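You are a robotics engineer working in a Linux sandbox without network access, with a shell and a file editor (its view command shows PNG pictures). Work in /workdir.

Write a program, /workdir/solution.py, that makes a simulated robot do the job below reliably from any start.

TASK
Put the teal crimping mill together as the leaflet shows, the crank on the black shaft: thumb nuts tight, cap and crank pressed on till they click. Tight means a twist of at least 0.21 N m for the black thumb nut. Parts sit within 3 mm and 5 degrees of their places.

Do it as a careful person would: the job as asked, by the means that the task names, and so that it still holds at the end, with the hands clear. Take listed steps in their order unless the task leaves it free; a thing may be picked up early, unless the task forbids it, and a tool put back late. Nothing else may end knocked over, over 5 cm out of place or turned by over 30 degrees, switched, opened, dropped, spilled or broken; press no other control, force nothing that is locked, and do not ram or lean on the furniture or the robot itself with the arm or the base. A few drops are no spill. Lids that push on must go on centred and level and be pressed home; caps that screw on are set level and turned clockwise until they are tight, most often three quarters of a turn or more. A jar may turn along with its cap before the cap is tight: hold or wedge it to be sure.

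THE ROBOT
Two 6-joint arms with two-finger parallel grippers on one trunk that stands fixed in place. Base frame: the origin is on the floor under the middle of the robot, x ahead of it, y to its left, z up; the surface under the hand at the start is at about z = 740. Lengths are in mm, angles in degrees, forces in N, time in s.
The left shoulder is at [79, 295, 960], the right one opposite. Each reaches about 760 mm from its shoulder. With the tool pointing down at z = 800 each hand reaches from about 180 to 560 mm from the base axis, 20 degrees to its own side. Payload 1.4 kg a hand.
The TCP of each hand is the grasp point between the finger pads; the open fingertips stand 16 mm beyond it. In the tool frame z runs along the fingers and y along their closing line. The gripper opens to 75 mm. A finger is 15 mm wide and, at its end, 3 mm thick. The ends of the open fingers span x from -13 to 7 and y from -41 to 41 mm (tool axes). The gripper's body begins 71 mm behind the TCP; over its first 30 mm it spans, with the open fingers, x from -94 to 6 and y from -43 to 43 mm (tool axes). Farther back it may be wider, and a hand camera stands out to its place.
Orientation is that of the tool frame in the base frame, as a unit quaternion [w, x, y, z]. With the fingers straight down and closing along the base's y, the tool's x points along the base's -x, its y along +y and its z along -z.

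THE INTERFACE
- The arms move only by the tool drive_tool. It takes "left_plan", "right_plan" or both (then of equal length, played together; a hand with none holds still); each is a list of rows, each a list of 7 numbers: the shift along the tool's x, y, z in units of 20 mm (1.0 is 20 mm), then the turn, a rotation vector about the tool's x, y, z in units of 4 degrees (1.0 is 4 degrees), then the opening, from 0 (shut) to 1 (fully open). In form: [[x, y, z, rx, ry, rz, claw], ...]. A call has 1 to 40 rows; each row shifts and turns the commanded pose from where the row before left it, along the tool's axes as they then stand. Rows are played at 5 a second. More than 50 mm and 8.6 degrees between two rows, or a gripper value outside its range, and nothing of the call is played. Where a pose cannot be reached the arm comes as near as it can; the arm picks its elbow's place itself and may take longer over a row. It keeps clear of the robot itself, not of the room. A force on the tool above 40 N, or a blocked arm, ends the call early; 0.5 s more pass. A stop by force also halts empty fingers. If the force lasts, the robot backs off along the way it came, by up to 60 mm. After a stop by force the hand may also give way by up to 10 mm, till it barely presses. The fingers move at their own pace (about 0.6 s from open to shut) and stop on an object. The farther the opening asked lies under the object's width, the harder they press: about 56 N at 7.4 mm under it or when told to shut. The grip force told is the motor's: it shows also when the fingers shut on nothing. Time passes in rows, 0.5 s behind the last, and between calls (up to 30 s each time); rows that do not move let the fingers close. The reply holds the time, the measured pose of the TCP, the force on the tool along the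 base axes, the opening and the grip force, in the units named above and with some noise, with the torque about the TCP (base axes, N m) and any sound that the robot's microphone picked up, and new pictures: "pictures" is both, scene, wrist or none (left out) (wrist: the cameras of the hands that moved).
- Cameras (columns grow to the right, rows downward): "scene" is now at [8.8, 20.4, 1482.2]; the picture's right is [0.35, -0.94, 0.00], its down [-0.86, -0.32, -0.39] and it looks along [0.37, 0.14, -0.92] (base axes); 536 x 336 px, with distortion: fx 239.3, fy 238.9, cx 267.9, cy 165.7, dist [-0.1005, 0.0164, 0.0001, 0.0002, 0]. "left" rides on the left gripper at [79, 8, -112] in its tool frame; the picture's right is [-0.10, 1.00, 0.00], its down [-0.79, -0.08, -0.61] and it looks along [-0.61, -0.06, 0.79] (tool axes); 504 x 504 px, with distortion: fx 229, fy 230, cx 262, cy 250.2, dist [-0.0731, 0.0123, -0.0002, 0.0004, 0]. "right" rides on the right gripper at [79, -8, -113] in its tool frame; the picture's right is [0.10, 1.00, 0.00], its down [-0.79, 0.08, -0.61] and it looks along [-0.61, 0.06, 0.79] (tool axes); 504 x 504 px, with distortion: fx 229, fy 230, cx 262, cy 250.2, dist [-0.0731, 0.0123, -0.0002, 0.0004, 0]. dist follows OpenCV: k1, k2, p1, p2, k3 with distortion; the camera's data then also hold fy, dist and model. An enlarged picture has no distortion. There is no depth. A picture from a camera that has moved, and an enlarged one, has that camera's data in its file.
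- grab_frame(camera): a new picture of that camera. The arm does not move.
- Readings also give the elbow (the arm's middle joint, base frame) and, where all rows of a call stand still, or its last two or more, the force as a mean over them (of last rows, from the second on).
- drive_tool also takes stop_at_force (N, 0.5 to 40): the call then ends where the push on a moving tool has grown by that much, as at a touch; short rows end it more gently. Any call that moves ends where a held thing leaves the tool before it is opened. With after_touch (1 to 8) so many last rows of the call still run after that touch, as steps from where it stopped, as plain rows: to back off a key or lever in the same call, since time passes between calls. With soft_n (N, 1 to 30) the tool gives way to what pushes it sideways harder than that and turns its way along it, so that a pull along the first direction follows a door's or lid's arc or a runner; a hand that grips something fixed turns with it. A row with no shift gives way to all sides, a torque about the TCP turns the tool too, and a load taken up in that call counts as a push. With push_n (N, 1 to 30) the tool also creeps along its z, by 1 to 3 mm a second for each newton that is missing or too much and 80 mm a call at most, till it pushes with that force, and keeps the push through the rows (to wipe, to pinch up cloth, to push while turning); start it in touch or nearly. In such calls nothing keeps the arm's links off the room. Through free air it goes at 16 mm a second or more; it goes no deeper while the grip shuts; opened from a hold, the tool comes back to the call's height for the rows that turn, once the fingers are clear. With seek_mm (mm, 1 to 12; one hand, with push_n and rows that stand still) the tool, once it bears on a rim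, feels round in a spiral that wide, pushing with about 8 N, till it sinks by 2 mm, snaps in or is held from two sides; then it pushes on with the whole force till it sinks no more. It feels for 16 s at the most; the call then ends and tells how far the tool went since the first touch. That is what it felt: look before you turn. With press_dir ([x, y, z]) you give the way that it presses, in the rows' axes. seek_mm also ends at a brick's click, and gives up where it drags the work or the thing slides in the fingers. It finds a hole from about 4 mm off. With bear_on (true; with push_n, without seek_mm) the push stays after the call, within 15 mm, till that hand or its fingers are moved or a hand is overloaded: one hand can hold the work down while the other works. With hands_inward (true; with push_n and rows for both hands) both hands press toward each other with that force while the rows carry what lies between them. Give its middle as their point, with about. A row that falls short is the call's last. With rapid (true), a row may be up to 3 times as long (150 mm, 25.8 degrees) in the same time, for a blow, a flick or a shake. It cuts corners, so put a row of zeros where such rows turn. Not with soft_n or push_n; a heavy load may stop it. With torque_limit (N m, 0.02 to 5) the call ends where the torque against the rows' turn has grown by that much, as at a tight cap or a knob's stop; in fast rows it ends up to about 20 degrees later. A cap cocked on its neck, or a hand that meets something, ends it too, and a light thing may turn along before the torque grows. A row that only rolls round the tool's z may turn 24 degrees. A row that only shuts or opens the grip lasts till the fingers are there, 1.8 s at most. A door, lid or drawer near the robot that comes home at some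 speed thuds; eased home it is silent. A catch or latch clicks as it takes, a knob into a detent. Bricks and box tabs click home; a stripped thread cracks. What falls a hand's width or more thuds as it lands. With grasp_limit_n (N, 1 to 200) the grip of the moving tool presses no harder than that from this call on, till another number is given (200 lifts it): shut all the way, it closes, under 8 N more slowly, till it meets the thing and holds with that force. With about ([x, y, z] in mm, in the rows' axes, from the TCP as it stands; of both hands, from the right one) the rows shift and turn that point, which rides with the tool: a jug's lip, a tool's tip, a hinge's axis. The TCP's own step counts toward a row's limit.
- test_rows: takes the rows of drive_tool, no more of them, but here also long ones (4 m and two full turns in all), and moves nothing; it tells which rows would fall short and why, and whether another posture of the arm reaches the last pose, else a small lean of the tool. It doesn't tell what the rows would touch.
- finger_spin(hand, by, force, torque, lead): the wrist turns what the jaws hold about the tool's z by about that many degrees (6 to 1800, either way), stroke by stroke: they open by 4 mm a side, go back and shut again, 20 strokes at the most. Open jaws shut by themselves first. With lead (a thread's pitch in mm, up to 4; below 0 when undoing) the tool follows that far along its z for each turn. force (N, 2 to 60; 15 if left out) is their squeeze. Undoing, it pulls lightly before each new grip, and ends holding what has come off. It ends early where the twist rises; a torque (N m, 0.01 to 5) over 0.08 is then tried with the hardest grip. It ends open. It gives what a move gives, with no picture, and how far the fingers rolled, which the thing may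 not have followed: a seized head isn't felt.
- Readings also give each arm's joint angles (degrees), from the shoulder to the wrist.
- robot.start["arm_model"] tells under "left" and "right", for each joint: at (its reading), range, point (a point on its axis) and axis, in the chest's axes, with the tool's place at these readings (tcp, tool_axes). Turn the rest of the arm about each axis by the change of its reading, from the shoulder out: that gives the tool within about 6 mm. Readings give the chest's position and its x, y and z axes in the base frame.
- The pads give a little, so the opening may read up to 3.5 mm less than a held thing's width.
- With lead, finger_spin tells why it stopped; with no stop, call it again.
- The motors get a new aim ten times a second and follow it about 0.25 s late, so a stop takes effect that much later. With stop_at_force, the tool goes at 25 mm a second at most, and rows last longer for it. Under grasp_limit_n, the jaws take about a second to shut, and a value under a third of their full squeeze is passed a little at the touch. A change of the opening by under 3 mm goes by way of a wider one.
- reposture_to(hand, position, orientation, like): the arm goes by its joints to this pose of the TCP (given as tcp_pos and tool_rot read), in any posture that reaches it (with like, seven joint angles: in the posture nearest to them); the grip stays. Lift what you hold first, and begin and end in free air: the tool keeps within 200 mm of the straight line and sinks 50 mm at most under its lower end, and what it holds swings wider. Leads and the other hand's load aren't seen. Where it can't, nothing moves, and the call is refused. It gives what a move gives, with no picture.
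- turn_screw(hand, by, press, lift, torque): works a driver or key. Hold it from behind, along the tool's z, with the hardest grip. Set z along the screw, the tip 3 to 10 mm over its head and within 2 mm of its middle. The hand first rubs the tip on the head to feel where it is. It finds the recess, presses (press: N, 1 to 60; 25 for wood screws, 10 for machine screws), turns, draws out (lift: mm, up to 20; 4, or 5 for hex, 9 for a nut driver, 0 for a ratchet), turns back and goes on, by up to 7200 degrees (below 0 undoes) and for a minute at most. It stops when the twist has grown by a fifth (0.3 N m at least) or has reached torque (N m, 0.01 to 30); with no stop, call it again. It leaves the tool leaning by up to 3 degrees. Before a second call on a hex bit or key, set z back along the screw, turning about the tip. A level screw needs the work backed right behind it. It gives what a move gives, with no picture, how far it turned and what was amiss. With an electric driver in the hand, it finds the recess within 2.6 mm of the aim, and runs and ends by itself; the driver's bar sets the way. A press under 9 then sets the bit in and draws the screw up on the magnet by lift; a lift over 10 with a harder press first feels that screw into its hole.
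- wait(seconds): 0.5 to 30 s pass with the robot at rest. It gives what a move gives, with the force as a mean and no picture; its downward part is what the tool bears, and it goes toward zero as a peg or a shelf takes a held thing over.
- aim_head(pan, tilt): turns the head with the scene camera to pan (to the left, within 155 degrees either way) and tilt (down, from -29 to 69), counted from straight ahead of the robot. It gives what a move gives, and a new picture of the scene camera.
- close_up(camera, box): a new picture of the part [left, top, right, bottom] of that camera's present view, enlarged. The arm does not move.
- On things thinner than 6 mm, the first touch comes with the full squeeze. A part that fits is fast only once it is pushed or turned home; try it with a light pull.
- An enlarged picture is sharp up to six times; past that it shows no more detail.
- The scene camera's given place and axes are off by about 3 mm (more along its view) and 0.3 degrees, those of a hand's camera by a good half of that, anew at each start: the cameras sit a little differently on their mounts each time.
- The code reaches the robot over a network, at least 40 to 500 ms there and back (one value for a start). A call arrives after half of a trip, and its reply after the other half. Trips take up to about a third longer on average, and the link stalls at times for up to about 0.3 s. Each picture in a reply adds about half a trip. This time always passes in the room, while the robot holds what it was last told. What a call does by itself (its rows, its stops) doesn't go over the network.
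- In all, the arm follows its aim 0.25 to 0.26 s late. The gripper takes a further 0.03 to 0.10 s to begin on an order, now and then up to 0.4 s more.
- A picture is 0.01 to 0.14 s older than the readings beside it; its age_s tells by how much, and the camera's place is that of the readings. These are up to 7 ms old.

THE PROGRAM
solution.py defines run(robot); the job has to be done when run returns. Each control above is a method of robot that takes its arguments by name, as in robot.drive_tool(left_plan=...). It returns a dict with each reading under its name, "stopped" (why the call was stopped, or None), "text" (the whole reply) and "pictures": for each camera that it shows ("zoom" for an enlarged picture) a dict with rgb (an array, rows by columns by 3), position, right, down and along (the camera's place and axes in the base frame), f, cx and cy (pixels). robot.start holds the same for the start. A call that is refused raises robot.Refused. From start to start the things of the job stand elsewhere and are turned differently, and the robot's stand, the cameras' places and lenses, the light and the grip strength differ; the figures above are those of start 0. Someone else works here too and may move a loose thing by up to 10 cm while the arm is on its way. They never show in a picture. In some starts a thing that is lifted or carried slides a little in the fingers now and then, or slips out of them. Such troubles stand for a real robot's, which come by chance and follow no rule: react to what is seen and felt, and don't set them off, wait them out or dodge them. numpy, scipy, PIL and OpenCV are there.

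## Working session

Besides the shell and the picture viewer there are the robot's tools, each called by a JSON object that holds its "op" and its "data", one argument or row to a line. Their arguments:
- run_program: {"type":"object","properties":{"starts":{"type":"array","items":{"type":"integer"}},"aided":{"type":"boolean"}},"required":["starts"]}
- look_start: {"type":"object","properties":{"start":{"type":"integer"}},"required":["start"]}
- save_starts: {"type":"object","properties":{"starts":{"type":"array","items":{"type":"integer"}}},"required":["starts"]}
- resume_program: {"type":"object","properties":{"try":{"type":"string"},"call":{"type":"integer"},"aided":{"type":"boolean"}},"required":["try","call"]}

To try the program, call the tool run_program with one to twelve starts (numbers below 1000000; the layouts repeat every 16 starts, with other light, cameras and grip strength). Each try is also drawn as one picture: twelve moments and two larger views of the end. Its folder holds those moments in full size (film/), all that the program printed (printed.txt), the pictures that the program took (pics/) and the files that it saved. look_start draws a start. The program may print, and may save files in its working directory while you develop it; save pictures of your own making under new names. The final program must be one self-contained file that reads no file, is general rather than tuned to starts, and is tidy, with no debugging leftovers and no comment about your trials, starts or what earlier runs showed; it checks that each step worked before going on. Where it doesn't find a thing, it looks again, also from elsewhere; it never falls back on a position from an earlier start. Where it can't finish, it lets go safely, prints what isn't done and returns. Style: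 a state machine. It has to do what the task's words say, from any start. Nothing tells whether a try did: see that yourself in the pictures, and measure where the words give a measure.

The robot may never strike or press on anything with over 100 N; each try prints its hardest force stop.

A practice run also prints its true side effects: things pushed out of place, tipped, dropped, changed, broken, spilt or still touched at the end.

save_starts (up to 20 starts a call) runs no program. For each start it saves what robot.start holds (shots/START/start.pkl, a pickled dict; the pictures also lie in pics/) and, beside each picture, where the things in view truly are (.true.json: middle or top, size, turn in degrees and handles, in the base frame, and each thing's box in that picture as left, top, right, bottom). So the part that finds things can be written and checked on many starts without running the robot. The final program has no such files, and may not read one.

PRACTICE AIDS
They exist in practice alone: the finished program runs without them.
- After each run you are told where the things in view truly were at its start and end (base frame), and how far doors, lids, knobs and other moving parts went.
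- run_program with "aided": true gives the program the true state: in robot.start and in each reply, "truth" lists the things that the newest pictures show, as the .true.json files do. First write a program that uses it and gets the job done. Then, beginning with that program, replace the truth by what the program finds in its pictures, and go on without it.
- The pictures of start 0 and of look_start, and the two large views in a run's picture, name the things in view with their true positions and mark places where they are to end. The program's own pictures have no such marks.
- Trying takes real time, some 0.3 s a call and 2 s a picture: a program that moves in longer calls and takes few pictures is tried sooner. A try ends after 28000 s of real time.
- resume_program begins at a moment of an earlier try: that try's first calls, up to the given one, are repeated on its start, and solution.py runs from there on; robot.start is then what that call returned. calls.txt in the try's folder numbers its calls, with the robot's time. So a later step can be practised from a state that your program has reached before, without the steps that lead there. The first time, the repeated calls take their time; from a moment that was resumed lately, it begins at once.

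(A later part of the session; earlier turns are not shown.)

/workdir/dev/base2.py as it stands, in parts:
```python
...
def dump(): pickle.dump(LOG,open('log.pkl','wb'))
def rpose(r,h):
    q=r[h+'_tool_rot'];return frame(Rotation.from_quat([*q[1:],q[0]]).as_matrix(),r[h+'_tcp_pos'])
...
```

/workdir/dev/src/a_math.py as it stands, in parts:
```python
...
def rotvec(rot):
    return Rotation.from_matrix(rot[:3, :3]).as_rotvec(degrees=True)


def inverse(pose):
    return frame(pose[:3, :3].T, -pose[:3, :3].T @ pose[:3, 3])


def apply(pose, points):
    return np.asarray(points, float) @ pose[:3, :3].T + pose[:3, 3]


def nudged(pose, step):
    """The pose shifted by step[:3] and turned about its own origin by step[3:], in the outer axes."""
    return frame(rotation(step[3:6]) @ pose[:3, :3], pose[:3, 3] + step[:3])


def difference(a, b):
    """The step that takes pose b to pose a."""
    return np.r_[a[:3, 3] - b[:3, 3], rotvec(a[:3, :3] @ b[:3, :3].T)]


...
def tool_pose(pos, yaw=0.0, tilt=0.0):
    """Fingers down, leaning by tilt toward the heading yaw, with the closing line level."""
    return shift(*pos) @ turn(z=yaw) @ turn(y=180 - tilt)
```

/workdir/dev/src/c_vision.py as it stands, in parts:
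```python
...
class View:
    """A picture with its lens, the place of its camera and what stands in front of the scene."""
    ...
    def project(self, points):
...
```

View /tmp/m.png

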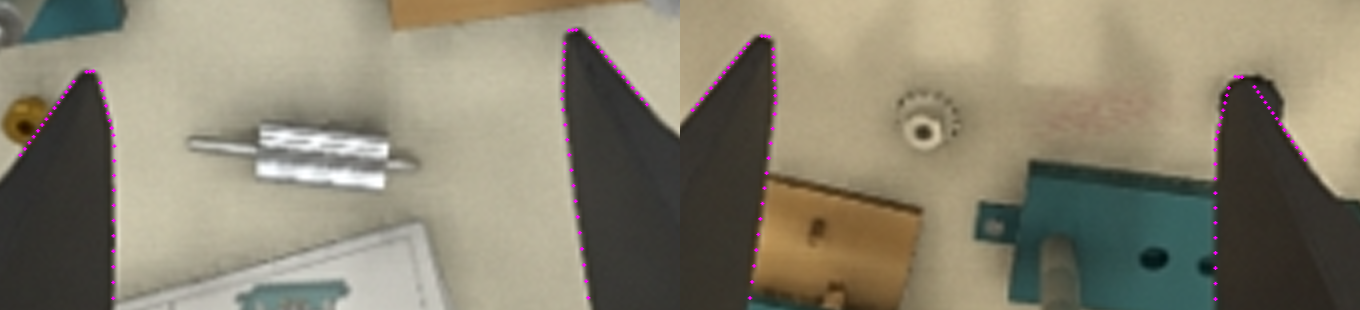

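```bash
cd /workdir; ls; ls dev dev/src runs; cat dev/src/a_math.py dev/src/b_kin.py
```

```text
dev
pics
runs
shots
solution.py
start0
dev:
base0.py
base1.py
base2.py
cam.py
dbg.py
errmodel.py
fit0.py
geo_mill.py
mont.py
shapefit.py
src

dev/src:
a_math.py
b_kin.py
c_vision.py

runs:
002_start1
003_start0
004_start0
005_start0
006_start1
006_start13
006_start2
006_start3
007_start0
008_start0
"""Assemble the teal crimping mill with two arms, guided by the head and hand cameras."""
import math

import cv2
import numpy as np
from scipy.ndimage import gaussian_filter1d
from scipy.spatial.transform import Rotation

# ---------------------------------------------------------------- geometry

BENCH = 740.0
UP = np.array([0.0, 0.0, 1.0])


def unit(v):
    v = np.asarray(v, float)
    return v / (np.linalg.norm(v, axis=-1, keepdims=True) + 1e-12)


def frame(rot=None, pos=(0, 0, 0)):
    pose = np.eye(4)
    if rot is not None:
        pose[:3, :3] = rot
    pose[:3, 3] = pos
    return pose


def shift(x=0.0, y=0.0, z=0.0):
    return frame(None, (x, y, z))


def rotation(vec):
    """Rotation matrix of a rotation vector given in degrees."""
    return cv2.Rodrigues(np.radians(np.asarray(vec, float)))[0]


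def turn(x=0.0, y=0.0, z=0.0):
    return frame(rotation((x, y, z)))


def rotvec(rot):
    return Rotation.from_matrix(rot[:3, :3]).as_rotvec(degrees=True)


def inverse(pose):
    return frame(pose[:3, :3].T, -pose[:3, :3].T @ pose[:3, 3])


def apply(pose, points):
    return np.asarray(points, float) @ pose[:3, :3].T + pose[:3, 3]


def nudged(pose, step):
    """The pose shifted by step[:3] and turned about its own origin by step[3:], in the outer axes."""
    return frame(rotation(step[3:6]) @ pose[:3, :3], pose[:3, 3] + step[:3])


def difference(a, b):
    """The step that takes pose b to pose a."""
    return np.r_[a[:3, 3] - b[:3, 3], rotvec(a[:3, :3] @ b[:3, :3].T)]


def nearest_rotation(matrix):
    u, _, v = np.linalg.svd(matrix)
    return u @ v


def angle(a, b):
    return math.degrees(math.acos(np.clip(unit(a) @ unit(b), -1, 1)))


def heading(vec):
    return math.degrees(math.atan2(vec[1], vec[0]))


def wrap(degrees):
    return (degrees + 180) % 360 - 180


def tool_pose(pos, yaw=0.0, tilt=0.0):
    """Fingers down, leaning by tilt toward the heading yaw, with the closing line level."""
    return shift(*pos) @ turn(z=yaw) @ turn(y=180 - tilt)


# -------------------------------------------------------------- kinematics

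class Kinematics:
    """Closed-form model of one arm: swing, shoulder, elbow, wrist pitch, wrist yaw, roll."""

    JOINTS = [0, 1, 3, 4, 5, 6]
    STRAIGHT = np.array([0, 0, 90, 0, 90, 0.0])

    def __init__(self, model, chest):
        self.points = apply(chest, np.array(model["point"])[self.JOINTS])
        self.axes = unit(np.array(model["axis"])[self.JOINTS]) @ chest[:3, :3].T
        self.at = np.array(model["at"])[self.JOINTS]
        self.tool = chest @ frame(nearest_rotation(np.array(model["tool_axes"]).T), model["tcp"])
        self.low, self.high = np.array(model["range"])[self.JOINTS].T
        tool, axes, points = self.chain(self.STRAIGHT)
        self.side = -np.sign(axes[0][2])
        self.base = np.r_[points[0][:2], points[1][2]]
        self.offset = points[1][0] - points[0][0]
        self.upper = points[2][2] - points[1][2]
        self.fore = (points[3] - points[2])[[0, 2]]
        self.link = points[4][0] - points[3][0]
        self.wrist = apply(inverse(tool), [points[4][0], points[5][1], points[5][2]])

    def chain(self, q):
        """Tool pose, joint axes and a point on each axis."""
        rot, pos, axes, points = np.eye(3), np.zeros(3), [], []
        for point, axis, change in zip(self.points, self.axes, q - self.at):
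            axes.append(rot @ axis)
            points.append(rot @ point + pos)
            step = rotation(axis * change)
            pos = pos + rot @ (point - step @ point)
            rot = rot @ step
        return frame(rot, pos) @ self.tool, np.array(axes), np.array(points)

    def forward(self, q):
        return self.chain(q)[0]

    def solve(self, poses):
        """Joint angles for tool poses, with the elbow and wrist-pitch points; NaN out of reach."""
        x, z = poses[..., :3, 0], poses[..., :3, 2]
        wrist = poses[..., :3, :3] @ self.wrist + poses[..., :3, 3] - self.base
        swing = np.arctan2(wrist[..., 1], wrist[..., 0])
        out = np.stack([np.cos(swing), np.sin(swing), 0 * swing], -1)
        across = np.cross(UP, out)
        pitch = np.arctan2(-z[..., 2], (z * out).sum(-1))
        yaw = np.arcsin(np.clip((z * across).sum(-1), -1, 1))
        normal = np.sin(pitch)[..., None] * out + np.cos(pitch)[..., None] * UP
        roll = np.arctan2((np.cross(-normal, x) * z).sum(-1), -(normal * x).sum(-1))
        r = np.hypot(wrist[..., 0], wrist[..., 1]) - self.offset - self.link * np.cos(pitch)
        h = wrist[..., 2] + self.link * np.sin(pitch)
        span, fore = np.hypot(r, h), np.hypot(*self.fore)
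        with np.errstate(invalid="ignore"):
            lean = np.arctan2(r, h) - np.arccos((span ** 2 + self.upper ** 2 - fore ** 2) / (2 * span * self.upper))
        er, eh = self.upper * np.sin(lean), self.upper * np.cos(lean)
        dip = np.arctan2(eh - h, r - er) + math.atan2(self.fore[1], self.fore[0])
        q = np.stack([-self.side * swing, lean, dip - lean, pitch - dip, self.side * yaw, -self.side * roll], -1)
        elbow = self.base + out * (er + self.offset)[..., None] + UP * eh[..., None]
        knuckle = self.base + out * (r + self.offset)[..., None] + UP * h[..., None]
        return np.degrees(q) + self.STRAIGHT, elbow, knuckle

    def margin(self, q):
        """Degrees left to the nearest end of a joint or to the stretched elbow."""
        room = np.minimum(q - self.low, self.high - q)
        room[..., 2] = np.minimum(room[..., 2], (q[..., 2] - 22) / 2)
        return np.nan_to_num(room.min(-1), nan=-99)
```

```bash
cd /workdir; cat dev/src/c_vision.py; cat dev/dbg.py dev/base2.py dev/mont.py
```

```text
# ------------------------------------------------------------------ shapes

def segment(a, b, outward, count):
    """Rows of point, tangent and outward direction along a straight edge."""
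    a, b = np.asarray(a, float), np.asarray(b, float)
    along = (np.arange(count) + 0.5)[:, None] / count
    return np.c_[a + (b - a) * along, np.tile(np.r_[unit(b - a), outward], (count, 1))]


def circle(centre, radius, count):
    turns = (np.arange(count) + 0.5) * 2 * np.pi / count
    out = np.c_[np.cos(turns), np.sin(turns), 0 * turns]
    return np.c_[np.asarray(centre) + radius * out, np.cross(UP, out), out]


class Drum:
    """An upright cylinder or blunt cone; slack tells how far its true outline strays, in mm."""

    def __init__(self, paint, radius, low, high, at=(0, 0), top=None, slack=0.0, rims=(True, True)):
        self.paint, self.low, self.high, self.slack, self.rims = paint, low, high, slack, rims
        self.radii = (radius, radius if top is None else top)
        self.at = np.array(at, float)

    def edges(self, eye):
        rows = []
        toward = eye[:2] - self.at
        for radius, z, shown in zip(self.radii, (self.low, self.high), self.rims):
            if shown:
                rows.append(circle([*self.at, z], radius, int(12 + 1.4 * radius)))
        spread = math.acos(min(1, np.mean(self.radii) / np.linalg.norm(toward)))
        for side in (-1, 1):
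            bearing = math.atan2(toward[1], toward[0]) + side * spread
            out = np.array([math.cos(bearing), math.sin(bearing), 0])
            ends = [np.r_[self.at, z] + out * r for r, z in zip(self.radii, (self.low, self.high))]
            rows.append(segment(*ends, out, int(2 + (self.high - self.low) / 5)))
        return np.vstack(rows)

    def hides(self, points, eye):
        ray, start = eye - points, points[:, :2] - self.at
        a, b = (ray[:, :2] ** 2).sum(1) + 1e-12, (start * ray[:, :2]).sum(1)
        root = b * b - a * ((start ** 2).sum(1) - (min(self.radii) - 0.1) ** 2)
        half = np.sqrt(np.maximum(root, 0))
        lid = (np.array([[self.low + 0.1], [self.high - 0.1]]) - points[:, 2]) / (ray[:, 2] + 1e-9)
        enter = np.maximum(np.maximum((-b - half) / a, lid.min(0)), 0)
        return (root > 0) & (enter < np.minimum(np.minimum((half - b) / a, lid.max(0)), 1))

    def distance(self, points):
        side = np.linalg.norm(points[..., :2] - self.at, axis=-1) - max(self.radii) - self.slack
        lid = np.maximum(self.low - points[..., 2], points[..., 2] - self.high)
        return np.minimum(np.maximum(side, lid), 0) + np.hypot(np.maximum(side, 0), np.maximum(lid, 0))


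class Bore:
    """The rim of a hole in a face that looks up (facing 1) or down (facing -1)."""

    slack = 0.0

    def __init__(self, paint, radius, z, at=(0, 0), facing=1):
        self.paint, self.radius, self.centre, self.facing = paint, radius, np.r_[at, z], facing

    def edges(self, eye):
        rows = circle(self.centre, self.radius, int(12 + 1.4 * self.radius))
        rows[:, 6:] *= -1
        return rows if (eye[2] - self.centre[2]) * self.facing > 0 else rows[:0]

    def hides(self, points, eye):
        return np.zeros(len(points), bool)

    def distance(self, points):
        return np.full(points.shape[:-1], np.inf)


class Wire(Bore):
    """A straight edge alone, with the way out of the material."""

    def __init__(self, paint, start, end, outward, count):
        self.paint, self.rows = paint, segment(start, end, unit(outward), count)

    def edges(self, eye):
        return self.rows


class Convex:
    """The points that lie behind every one of the planes; used to tell what is hidden."""

    def __init__(self, normals, offsets):
        self.normals, self.offsets = np.asarray(normals, float), np.asarray(offsets, float)

    def hides(self, points, eye):
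        depth = self.offsets - 0.1 - points @ self.normals.T
        rate = (eye - points) @ self.normals.T + 1e-9
        enter = np.where(rate < 0, depth / rate, 0).max(1)
        return np.maximum(enter, 0) < np.where(rate > 0, depth / rate, 1).min(1)


class Block(Convex):
    """A box; its edges are left out within trim of the corners."""

    def __init__(self, paint, low, high, trim=1.0, slack=0.0):
        self.paint, self.trim, self.slack = paint, trim, slack
        self.low, self.high = np.array(low, float), np.array(high, float)
        super().__init__(np.r_[np.eye(3), -np.eye(3)], np.r_[self.high, -self.low])

    def edges(self, eye):
        rows, middle, half = [], (self.low + self.high) / 2, (self.high - self.low) / 2
        for axis in np.flatnonzero(half > self.trim + 2):
            for signs in ((1, 1), (1, -1), (-1, 1), (-1, -1)):
                out = np.insert(np.array(signs, float), axis, 0)
                reach = np.eye(3)[axis] * (half[axis] - self.trim)
                centre = middle + out * half
                rows.append(segment(centre - reach, centre + reach, unit(out), int(2 + half[axis] / 4)))
        return np.vstack(rows)

    def distance(self, points):
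        gap = np.maximum(self.low - points, points - self.high)
        return np.minimum(gap.max(-1), 0) + np.linalg.norm(np.maximum(gap, 0), axis=-1)


def hidden(bodies, points, eye):
    """Which points the (solids, pose) bodies hide from the eye."""
    result = np.zeros(len(points), bool)
    for solids, pose in bodies:
        back = inverse(pose)
        local, local_eye = apply(back, points), apply(back, eye)
        for solid in solids:
            result |= solid.hides(local, local_eye)
    return result


# ------------------------------------------------------------------ vision

def ramp(value, zero, one):
    return np.clip((value - zero) / (one - zero), 0, 1)


def paint_map(rgb, paint):
    """How well each colour suits the paint, from 0 to 1."""
    r, g, b = rgb[..., 0] + 3.0, rgb[..., 1] + 3.0, rgb[..., 2] + 3.0
    bright = np.maximum(np.maximum(r, g), b)
    grey = np.minimum(np.minimum(r, g), b) / bright
    if paint == "teal":
        return ramp(np.minimum(g, b) / r, 1.1, 1.35) * ramp(g / b, 0.65, 0.8)
    if paint == "brass":
        return ramp(b / g, 0.55, 0.4) * ramp(g / r, 0.5, 0.6) * ramp(g / r, 1.05, 0.95)
    if paint == "red":
        return ramp(g / r, 0.58, 0.45) * ramp(b / g, 1.6, 1.3) * ramp(b / g, 0.5, 0.65)
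    if paint == "brown":
        return ramp(g / r, 0.8, 0.65) * ramp(b / g, 1.4, 1.15) * ramp(b / g, 0.5, 0.65)
    if paint == "wood":
        return ramp(b / r, 0.68, 0.56) * ramp(g / r, 0.55, 0.64) * ramp(g / r, 0.95, 0.87)
    if paint == "black":
        return ramp(bright, 105, 70) * ramp(grey, 0.5, 0.7)
    return ramp(bright, 35, 60) * ramp(grey, 0.45, 0.6)


class View:
    """A picture with its lens, the place of its camera and what stands in front of the scene."""

    def __init__(self, picture, correction=None, screens=()):
        self.rgb = picture["rgb"].astype(np.float32)
        self.size = np.array(self.rgb.shape[1::-1])
        self.focal = np.array([picture["f"], picture.get("fy", picture["f"])])
        self.centre = np.array([picture["cx"], picture["cy"]])
        self.dist = np.array(picture.get("dist", np.zeros(5)), float)
        axes = np.array([picture["right"], picture["down"], picture["along"]]).T
        self.pose = frame(nearest_rotation(axes), picture["position"])
        if correction is not None:
            self.pose = correction @ self.pose
        self.screens = list(screens)
        self.blurs = {}

    @property
    def eye(self):
        return self.pose[:3, 3]

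    def project(self, points):
        local = apply(inverse(self.pose), points)
        depth = np.maximum(local[..., 2], 1e-3)
        x, y = local[..., 0] / depth, local[..., 1] / depth
        r, k = np.minimum(x * x + y * y, 4), self.dist
        gain = 1 + r * (k[0] + r * k[1])
        return np.stack([x * gain + 2 * k[2] * x * y + k[3] * (r + 2 * x * x),
                         y * gain + 2 * k[3] * x * y + k[2] * (r + 2 * y * y)], -1) * self.focal + self.centre

    def inside(self, pixels, border=2):
        return ((pixels > border) & (pixels < self.size - 1 - border)).all(-1)

    def sample(self, pixels, blur=0.6):
        blur = round(2 ** (round(2 * math.log2(max(blur, 0.5))) / 2), 2)
        if blur not in self.blurs:
            self.blurs[blur] = cv2.GaussianBlur(self.rgb, (0, 0), blur)
        return cv2.remap(self.blurs[blur], pixels.astype(np.float32), None, cv2.INTER_LINEAR,
                         borderMode=cv2.BORDER_REPLICATE)


def contrast(a, b):
    """Strength of the edge between two colours, from 0 to 1; hue counts more than shade."""
    step, both = a - b, a + b + 20
    length = np.sqrt(np.einsum("...i,...i", both, both))
    shade = np.einsum("...i,...i", step, both) / length
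    hue = np.maximum(np.einsum("...i,...i", step, step) - shade ** 2, 0)
    strength = np.sqrt(0.5 * shade ** 2 + 12 * hue) / (0.29 * length + 15)
    return strength / (strength + 0.3)


class Outline:
    """The visible edge points of a body in a view, and how they move with a small step of the body."""

    def __init__(self, view, solids, pose, others):
        eye = apply(inverse(pose), view.eye)
        rows = [solid.edges(eye) for solid in solids]
        owner = np.concatenate([np.full(len(r), i) for i, r in enumerate(rows)])
        rows = np.vstack(rows)
        points = apply(pose, rows[:, :3])
        keep = view.inside(view.project(points))
        keep &= ~hidden([(solids, pose), *others, *view.screens], points, view.eye)
        rows, owner, points = rows[keep], owner[keep], points[keep]
        self.count, self.owner, self.points = len(rows), owner, points
        self.pixels = view.project(points)
        lever = points - pose[:3, 3]
        moves = [np.tile(e, (self.count, 1)) for e in np.eye(3)]
        moves += [np.cross(e, lever) * math.radians(1) for e in np.eye(3)]
        self.motion = np.stack([(view.project(points + 0.1 * m) - self.pixels) * 10 for m in moves], -1)
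        tangent = unit(np.einsum("nij,nj->ni", self.motion[..., :3], rows[:, 3:6] @ pose[:3, :3].T))
        outward = np.einsum("nij,nj->ni", self.motion[..., :3], rows[:, 6:] @ pose[:3, :3].T)
        self.tangent = tangent
        self.normal = tangent[:, ::-1] * [1, -1]
        self.normal *= np.where((self.normal * outward).sum(1) < 0, -1, 1)[:, None]
        self.slope = np.einsum("ni,nij->nj", self.normal, self.motion)
        self.scale = view.focal[0] / np.linalg.norm(points - view.eye, axis=1)
        self.slack = np.array([solids[i].slack for i in owner]) * self.scale
        self.paints = np.array([solids[i].paint for i in owner])

    def suits(self, colours):
        """Weight of edge points, by the colour found just inside them."""
        weight = np.empty(colours.shape[:-1], np.float32)
        for paint in set(self.paints):
            weight[..., self.paints == paint] = paint_map(colours[..., self.paints == paint, :], paint)
        return 0.15 + 0.85 * weight

    def scores(self, view, steps, reach):
        """Mean edge evidence along the outline for each of the steps."""
        pixels = self.pixels + (steps @ self.motion.reshape(-1, 6).T).reshape(len(steps), -1, 2)
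        offset = self.normal * np.hypot(reach, self.slack)[:, None]
        inner, outer = view.sample(pixels - offset, reach / 2), view.sample(pixels + offset, reach / 2)
        return (contrast(inner, outer) * self.suits(inner)).mean(1)

    def snap(self, view, reach):
        """Offset of the nearest clear edge along each normal, in pixels, and its strength."""
        span = reach + self.slack.max(initial=0)
        offsets = np.arange(-math.ceil(span) - 2, math.ceil(span) + 2.1, 0.5)
        pixels = self.pixels + offsets[:, None, None] * self.normal
        profile = sum(view.sample(pixels + k * self.tangent) for k in (-1, 0, 1)) / 3
        gradient = np.linalg.norm(profile[3:-1] - profile[1:-3], axis=-1)
        strength = contrast(profile[:-4], profile[4:]) * self.suits(profile[:-4])
        peak = (gradient[1:-1] >= gradient[2:]) & (gradient[1:-1] >= gradient[:-2])
        near = np.exp(-0.5 * (offsets[3:-3, None] / (reach + self.slack)) ** 2)
        best, index = np.argmax(strength[1:-1] * peak * near, 0) + 1, np.arange(self.count)
        a, b, c = (gradient[best + k, index] for k in (-1, 0, 1))
        fine = np.clip(0.25 * (a - c) / (a - 2 * b + c - 1e-6), -0.25, 0.25)
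        return offsets[2:-2][best] + fine, strength[best, index] * peak[best - 1, index]


class Fit:
    """Where a body was seen: pose, what the pictures tell about it, and the share of edges found."""

    def __init__(self, pose, information=None, support=0.0, count=0):
        self.pose, self.support, self.count = pose, support, count
        self.information = np.zeros((6, 6)) if information is None else information


def spread(*sigmas):
    """Prior of a pose as a matrix whose columns are steps of one standard deviation."""
    return np.diag(np.array(sigmas, float))


def search(view, solids, pose, prior, others, tries):
    """Coarse to fine random search for the step within the prior that lays the outline on edges."""
    random = np.random.default_rng(1)
    size = prior.shape[1]
    mean, root = np.zeros(size), np.eye(size) * 1.3
    for stage in range(9):
        outline = Outline(view, solids, nudged(pose, prior @ mean), others)
        if outline.count < 8:
            break
        stray = math.sqrt(((outline.slope @ prior @ root) ** 2).sum(1).mean())
        if stray < 0.7:
            break
        count = tries if stage == 0 else tries // 3
        draws = random.standard_normal((count, size)) @ root.T
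        draws[0] = 0
        reach = np.clip(0.35 * stray, 1.2, max(1.2, 3 * np.median(outline.scale)))
        score = outline.scores(view, draws @ prior.T, reach) - 0.002 * ((mean + draws) ** 2).sum(1)
        best = draws[np.argsort(-score)[:4 + 3 * size]]
        weight = np.log(len(best) + 0.5) - np.log(np.arange(len(best)) + 1)
        weight /= weight.sum()
        middle = weight @ best
        scatter = (best - middle).T * weight @ (best - middle)
        mean, root = mean + middle, np.linalg.cholesky(1.2 * scatter + 0.1 * root @ root.T)
    return mean


def align(views, solids, pose, prior, others=(), tries=1200):
    """Fit a body's outline to the edges in the views, starting from a pose with a prior."""
    state = search(views[0], solids, pose, prior, others, tries) if tries else np.zeros(prior.shape[1])
    for reach in (3.0, 2.5, 2.0, 1.5, 1.5):
        slopes, offsets, noises, strengths = [], [], [], []
        for view in views:
            outline = Outline(view, solids, nudged(pose, prior @ state), others)
            if outline.count >= 4:
                offset, strength = outline.snap(view, reach)
                slopes.append(outline.slope)
                offsets.append(offset)
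                strengths.append(strength)
                noises.append(np.hypot(np.hypot(reach / 4, 0.05 * outline.scale), 0.7 * outline.slack))
        if not slopes:
            return Fit(pose)
        slope, offset, noise, strength = (np.concatenate(v) for v in (slopes, offsets, noises, strengths))
        step, design = np.zeros(len(state)), slope @ prior
        for _ in range(4):
            miss = (offset - design @ step) / noise
            weight = 0.25 * ramp(strength, 0.08, 0.4) / noise ** 2 / (1 + miss ** 2 / 2)
            step = np.linalg.solve(design.T * weight @ design + np.eye(len(state)),
                                   design.T @ (weight * offset) - state)
        state = state + step
    found = (np.abs(miss) < 2) & (strength > 0.15)
    return Fit(nudged(pose, prior @ state), slope.T * weight @ slope, found.mean(), len(found))


import sys,pickle,json,glob,time
sys.path.insert(0,'/workdir/dev')
from mont import montage
np.set_printoptions(precision=2,suppress=True,linewidth=170)
def overlay(view,bodies,others=(),sc=1,crop=None):
    im=cv2.resize(view.rgb[:,:,::-1].astype(np.uint8),None,fx=sc,fy=sc,interpolation=cv2.INTER_CUBIC);U=[]
    for i,(s,p) in enumerate(bodies):
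        o=Outline(view,s,p,list(others))
        for u in o.pixels: cv2.circle(im,tuple(np.int32(((u+.5)*sc-.5)*16)),20,[(255,0,255),(0,255,0),(255,255,0)][i%3],-1,cv2.LINE_AA,4);U.append((u+.5)*sc)
    if crop and U:
        U=np.array(U);c=(U.min(0)+U.max(0))/2;w=max(40,(U.max(0)-U.min(0)).max()/2*1.25)
        im=cv2.warpAffine(im,np.array([[crop/2/w,0,crop/2-c[0]*crop/2/w],[0,crop/2/w,crop/2-c[1]*crop/2/w]]),(crop,crop),flags=cv2.INTER_CUBIC)
    return im
def rpose(r,h):
    q=r[h+'_tool_rot'];return frame(Rotation.from_quat([*q[1:],q[0]]).as_matrix(),r[h+'_tcp_pos'])
def loadpic(path):
    import cam;return cam.load(path)
import pickle,json
np.set_printoptions(precision=1,suppress=True,linewidth=170)
LOG=[]
def log(tag,r,**kw):
    d={k:v for k,v in r.items() if k not in('pictures',)}
    d['pics']={k:v for k,v in r.get('pictures',{}).items()}
    d['tag']=tag;d.update(kw);LOG.append(d)
def dump(): pickle.dump(LOG,open('log.pkl','wb'))
def rpose(r,h):
    q=r[h+'_tool_rot'];return frame(Rotation.from_quat([*q[1:],q[0]]).as_matrix(),r[h+'_tcp_pos'])
def pproj(pic,P):
    d=np.array(P)-pic['position'];x=d@pic['right']/(d@pic['along']);y=d@pic['down']/(d@pic['along'])
    k=pic['dist'];r=x*x+y*y;s=1+k[0]*r+k[1]*r*r
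    return pic['cx']+pic['f']*x*s,pic['cy']+pic['fy']*y*s
AM=pickle.load(open('/workdir/shots/0/start.pkl','rb'))['arm_model']
class H:
    def __init__(s,robot,h):
        s.robot=robot;s.h=h;s.r=robot.start;s.T=rpose(s.r,h);s.claw=min(1,s.r[h+'_width']/75)
        s.k=Kinematics(AM[h],shift(0,0,960))
    def play(s,Ts,claw=None,**kw):
        if claw is not None: s.claw=claw
        rows=[]
        for T in Ts:
            d=inverse(s.T)@T;rows.append([*(d[:3,3]/20),*(rotvec(d)/4),s.claw]);s.T=T
        while rows:
            s.r=s.robot.drive_tool(**{s.h+'_plan':rows[:40]},**kw);rows=rows[40:]
        t=[l for l in s.r['text'].split('\n') if not l.startswith(('left_','right_','chest','head','t:','pictures')) and 'joints allow' not in l]
        if t: print('  !',t)
        return s.r
    def go(s,T,claw=None,**kw):
        q0=s.k.solve(s.T)[0];q1=s.k.solve(T)[0]
        assert s.k.margin(q1)>3,q1
        for n in range(1,200):
            Ts=[s.k.forward(q0+(q1-q0)*i/n) for i in range(n+1)]
            D=[difference(a,b) for a,b in zip(Ts[1:],Ts)]
            if max(np.linalg.norm(d[:3]) for d in D)<40 and max(np.linalg.norm(d[3:]) for d in D)<8: break
        return s.play(Ts[1:-1]+[T],claw,**kw)
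    def err(s): return difference(rpose(s.r,s.h),s.T)
import sys,cv2,numpy as np
def montage(files,out,cols=2,scale=1.0):
    ims=[cv2.imread(f) if isinstance(f,str) else f for f in files]
    if scale!=1: ims=[cv2.resize(i,None,fx=scale,fy=scale,interpolation=cv2.INTER_AREA if scale<1 else cv2.INTER_CUBIC) for i in ims]
    h=max(i.shape[0] for i in ims);w=max(i.shape[1] for i in ims)
    rows=(len(ims)+cols-1)//cols
    M=np.zeros((rows*h,cols*w,3),np.uint8)
    for k,i in enumerate(ims):
        M[k//cols*h:k//cols*h+i.shape[0],k%cols*w:k%cols*w+i.shape[1]]=i
        if isinstance(files[k],str):
            cv2.putText(M,files[k].split('/')[-1][:-4],(k%cols*w+2,k//cols*h+12),0,0.4,(0,255,255),1)
    cv2.imwrite(out,M)
if __name__=='__main__':
    montage(sys.argv[4:],sys.argv[1],int(sys.argv[2]),float(sys.argv[3]))
```

```bash
cd /workdir; ls runs/006_start1 runs/006_start1/pics shots/0 shots/0/pics; cat runs/006_start1/truth.json | head -c 3000; echo; cat solution.py | head -80; cat dev/cam.py
```

```text
runs/006_start1:
calls.txt
film
film.png
pics
printed.txt
solution.py
truth.json

runs/006_start1/pics:
000_left.json
000_left.png
000_right.json
000_right.png
000_scene.json
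000_scene.png
002_scene.json
002_scene.png
003_zoom.json
003_zoom.png
004_zoom.json
004_zoom.png
005_scene.json
005_scene.png
006_zoom.json
006_zoom.png

shots/0:
pics
start.pkl

shots/0/pics:
000_left.json
000_left.png
000_left.true.json
000_right.json
000_right.png
000_right.true.json
000_scene.json
000_scene.png
000_scene.true.json
[{"name": "brass bush", "centre": [375.0, 348.0, 749.0], "size": [22.0, 21.0, 18.0], "yaw": 104.0, "tilt": 0, "foot_top_z": [740.0, 758.0]}, {"name": "silver shafted roller", "centre": [279.0, 211.0, 754.0], "size": [29.0, 29.0, 112.0], "yaw": 151.0, "tilt": 90, "foot_top_z": [740.0, 769.0]}, {"name": "nylon gear", "centre": [312.0, -57.0, 748.0], "size": [29.0, 28.0, 16.0], "yaw": 68.0, "tilt": 0, "foot_top_z": [740.0, 756.0]}, {"name": "brass bush", "centre": [593.0, 41.0, 749.0], "size": [22.0, 21.0, 18.0], "yaw": 128.0, "tilt": 0, "foot_top_z": [740.0, 758.0]}, {"name": "black shafted roller", "centre": [523.0, 290.0, 808.0], "size": [29.0, 29.0, 121.0], "yaw": -64.0, "tilt": 0, "foot_top_z": [748.0, 869.0]}, {"name": "nylon gear", "centre": [421.0, -97.0, 748.0], "size": [29.0, 28.0, 16.0], "yaw": -76.0, "tilt": 0, "foot_top_z": [740.0, 756.0]}, {"name": "bridge bar", "centre": [546.0, -179.0, 762.0], "size": [158.0, 32.0, 8.0], "yaw": -97.0, "tilt": 0, "foot_top_z": [758.0, 766.0]}, {"name": "black thumb nut", "centre": [309.0, 82.0, 748.0], "size": [28.0, 27.0, 16.0], "yaw": 67.0, "tilt": 0, "foot_top_z": [740.0, 756.0]}, {"name": "black thumb nut", "centre": [388.0, 51.0, 748.0], "size": [28.0, 27.0, 16.0], "yaw": 175.0, "tilt": 0, "foot_top_z": [740.0, 756.0]}, {"name": "red shaft cap", "centre": [401.0, 125.0, 746.0], "size": [16.0, 16.0, 13.0], "yaw": 85.0, "tilt": 0, "foot_top_z": [740.0, 753.0]}, {"name": "red crank", "centre":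 [302.0, -197.0, 749.0], "size": [61.0, 18.0, 50.0], "yaw": -1.0, "tilt": 90, "foot_top_z": [739.0, 758.0]}, {"name": "large petal", "centre": [354.0, -480.0, 767.0], "size": [91.0, 64.0, 47.0], "yaw": 0.0, "tilt": 4, "foot_top_z": [740.0, 793.0]}, {"name": "large petal", "centre": [354.0, -550.0, 767.0], "size": [91.0, 64.0, 47.0], "yaw": 0.0, "tilt": 4, "foot_top_z": [740.0, 793.0]}, {"name": "name plate", "centre": [348.0, 515.0, 769.0], "size": [80.0, 3.0, 44.0], "yaw": -90.0, "tilt": 0, "foot_top_z": [747.0, 791.0]}, {"name": "petal drying bar", "centre": [323.0, -515.0, 750.0], "size": [280.0, 60.0, 20.0], "yaw": -90.0, "tilt": 0, "foot_top_z": [740.0, 760.0]}, {"name": "large petal", "centre": [354.0, -410.0, 767.0], "size": [91.0, 64.0, 47.0], "yaw": 0.0, "tilt": 4, "foot_top_z": [740.0, 793.0]}]
"""Assemble the teal crimping mill with two arms, guided by the head and hand cameras."""
import math

import cv2
import numpy as np
from scipy.ndimage import gaussian_filter1d
from scipy.spatial.transform import Rotation

# ---------------------------------------------------------------- geometry

BENCH = 740.0
UP = np.array([0.0, 0.0, 1.0])


def unit(v):
    v = np.asarray(v, float)
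    return v / (np.linalg.norm(v, axis=-1, keepdims=True) + 1e-12)


def frame(rot=None, pos=(0, 0, 0)):
    pose = np.eye(4)
    if rot is not None:
        pose[:3, :3] = rot
    pose[:3, 3] = pos
    return pose


def shift(x=0.0, y=0.0, z=0.0):
    return frame(None, (x, y, z))


def rotation(vec):
    """Rotation matrix of a rotation vector given in degrees."""
    return cv2.Rodrigues(np.radians(np.asarray(vec, float)))[0]


def turn(x=0.0, y=0.0, z=0.0):
    return frame(rotation((x, y, z)))


def rotvec(rot):
    return Rotation.from_matrix(rot[:3, :3]).as_rotvec(degrees=True)


def inverse(pose):
    return frame(pose[:3, :3].T, -pose[:3, :3].T @ pose[:3, 3])


def apply(pose, points):
    return np.asarray(points, float) @ pose[:3, :3].T + pose[:3, 3]


def nudged(pose, step):
    """The pose shifted by step[:3] and turned about its own origin by step[3:], in the outer axes."""
    return frame(rotation(step[3:6]) @ pose[:3, :3], pose[:3, 3] + step[:3])


def difference(a, b):
    """The step that takes pose b to pose a."""
    return np.r_[a[:3, 3] - b[:3, 3], rotvec(a[:3, :3] @ b[:3, :3].T)]


def nearest_rotation(matrix):
    u, _, v = np.linalg.svd(matrix)
    return u @ v


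def angle(a, b):
    return math.degrees(math.acos(np.clip(unit(a) @ unit(b), -1, 1)))


def heading(vec):
    return math.degrees(math.atan2(vec[1], vec[0]))


def wrap(degrees):
    return (degrees + 180) % 360 - 180


def tool_pose(pos, yaw=0.0, tilt=0.0):
import json,cv2,numpy as np
def load(path):
    path=path.rsplit('.',1)[0] if path.endswith(('.png','.json')) else path
    d=json.load(open(path+'.json'))
    for k in ('position','right','down','along','dist'):
        if k in d: d[k]=np.array(d[k],float)
    d['rgb']=cv2.imread(path+'.png')[:,:,::-1].copy()
    return d
def ray(pic,u,v):
    x=(u-pic['cx'])/pic['f'];y=(v-pic['cy'])/pic.get('fy',pic['f'])
    if 'dist' in pic:
        k=pic['dist'];x0,y0=x,y
        for i in range(20):
            r=x*x+y*y;s=1+k[0]*r+k[1]*r*r;x=x0/s;y=y0/s
    return x*pic['right']+y*pic['down']+pic['along']
def on_z(pic,u,v,z):
    d=ray(pic,u,v);return pic['position']+d*(z-pic['position'][2])/d[2]
```

View /workdir/start0/pics/000_scene.png

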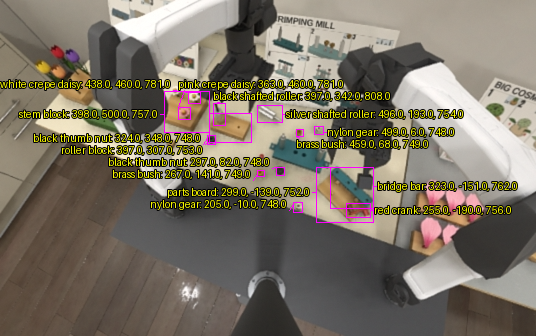

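```bash
cd /workdir; tail -45 runs/006_start1/solution.py; cat runs/006_start1/pics/003_zoom.json runs/006_start1/pics/002_scene.json; cat runs/006_start1/calls.txt | cut -c1-200
```

```text
import numpy as np, json, os, pickle
from scipy.spatial.transform import Rotation as Rot
def R_of(q): return Rot.from_quat([q[1],q[2],q[3],q[0]]).as_matrix()
def rows_to(p0,R0,p1,R1,claw,step=40,ang=7):
    rv=Rot.from_matrix(R0.T@R1).as_rotvec()
    n=int(max(1,np.ceil(np.linalg.norm(p1-p0)/step),np.ceil(np.degrees(np.linalg.norm(rv))/ang)))
    rows=[];R=R0
    for i in range(n):
        d=R.T@((p1-p0)/n)
        rows.append([*(d/20),*(np.degrees(rv/n)/4),claw])
        R=R@Rot.from_rotvec(rv/n).as_matrix()
    return rows
def proj(pic,P):
    d=np.array(P)-pic['position'];x=d@pic['right']/(d@pic['along']);y=d@pic['down']/(d@pic['along'])
    k=pic['dist'];r=x*x+y*y;s=1+k[0]*r+k[1]*r*r
    return pic['cx']+pic['f']*x*s,pic['cy']+pic['fy']*y*s
DOWN=np.diag([-1.,1,-1])
def Rz(a): return Rot.from_euler('z',a,degrees=True).as_matrix()
def Ry(a): return Rot.from_euler('y',a,degrees=True).as_matrix()
def Rx(a): return Rot.from_euler('x',a,degrees=True).as_matrix()
def run(robot):
    s=robot.start
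    plans={}
    for h,sg in (('left',1),('right',-1)):
        p=np.array(s[h+'_tcp_pos']);R=R_of(s[h+'_tool_rot'])
        tgt=np.array([200,sg*520,1020.])
        plans[h+'_plan']=rows_to(p,R,tgt,DOWN,1)
    n=max(len(v) for v in plans.values())
    for v in plans.values(): v+= [[0,0,0,0,0,0,1]]*(n-len(v))
    robot.drive_tool(**plans)
    r=robot.aim_head(pan=0,tilt=62)
    pic=r['pictures']['scene']
    json.dump(r['truth'],open('truth.json','w'))
    for P in ([400,200,745],[400,-200,745]):
        u,v=proj(pic,P)
        z=robot.close_up(camera='scene',box=[u-75,v-75,u+75,v+75])
    r=robot.aim_head(pan=0,tilt=45)
    z=robot.close_up(camera='scene',box=[190,80,350,220])
{"position": [18.3, 0.0, 1487.3], "right": [0.0008, -1.0, 0.0], "down": [-0.8832, -0.0007, -0.4689], "along": [0.4689, 0.0004, -0.8832], "f": 600.3, "cx": 416.0, "cy": 157.8, "age_s": 0.042}{"position": [18.3, 0.0, 1487.3], "right": [0.0009, -1.0, 0.0], "down": [-0.8832, -0.0008, -0.469], "along": [0.469, 0.0004, -0.8832], "f": 281.3, "cx": 267.9, "cy": 165.7, "fy": 280.8, "dist": [-0.1005, 0.0164, 0.0001, 0.0002, 0], "model": "radial", "age_s": 0.055}1 3.0 s drive_tool
2 4.2 s aim_head
3 4.3 s close_up
4 4.5 s close_up
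5 5.8 s aim_head
6 5.9 s close_up
```

```bash
cd /workdir; cat > dev/explore_survey.py <<'EOF'
def run(robot):
    s=robot.start
    plans={}
    for h,sg in (('left',1),('right',-1)):
        T0=rpose(s,h);T1=tool_pose((200,sg*520,1020))
        d=difference(T1,T0);n=14;rows=[];T=T0
        for i in range(1,n+1):
            N=nudged(T0,d*i/n);e=inverse(T)@N;rows.append([*(e[:3,3]/20),*(rotvec(e)/4),1]);T=N
        plans[h+'_plan']=rows
    robot.drive_tool(**plans)
    r=robot.aim_head(pan=0,tilt=62)
    pic=r['pictures']['scene'];v=View(pic)
    corners=np.array([[x,y,740] for x in (150,690) for y in (-480,480)],float)
    L=apply(inverse(v.pose),corners);N=L[:,:2]/L[:,2:]
    lo,hi=N.min(0),N.max(0);st=(hi-lo)/[3,2];tiles=[]
    for i in range(3):
        for j in range(2):
            c=np.array([[*(lo+st*[i+a,j+b]),1] for a in(-.03,.5,1.03) for b in(-.03,.5,1.03)])
            u=v.project(apply(v.pose,c*500));box=np.r_[np.maximum(u.min(0),0),np.minimum(u.max(0),v.size)]
            tiles.append(robot.close_up(camera='scene',box=[float(b) for b in box])['pictures']['zoom'])
    pickle.dump(dict(scene=pic,tiles=tiles,truth=r['truth']),open('survey.pkl','wb'))
EOF
cat dev/src/a_math.py dev/src/b_kin.py dev/src/c_vision.py dev/base2.py dev/explore_survey.py > solution.py; python -c "import solution"
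```

```text
(no output)
```

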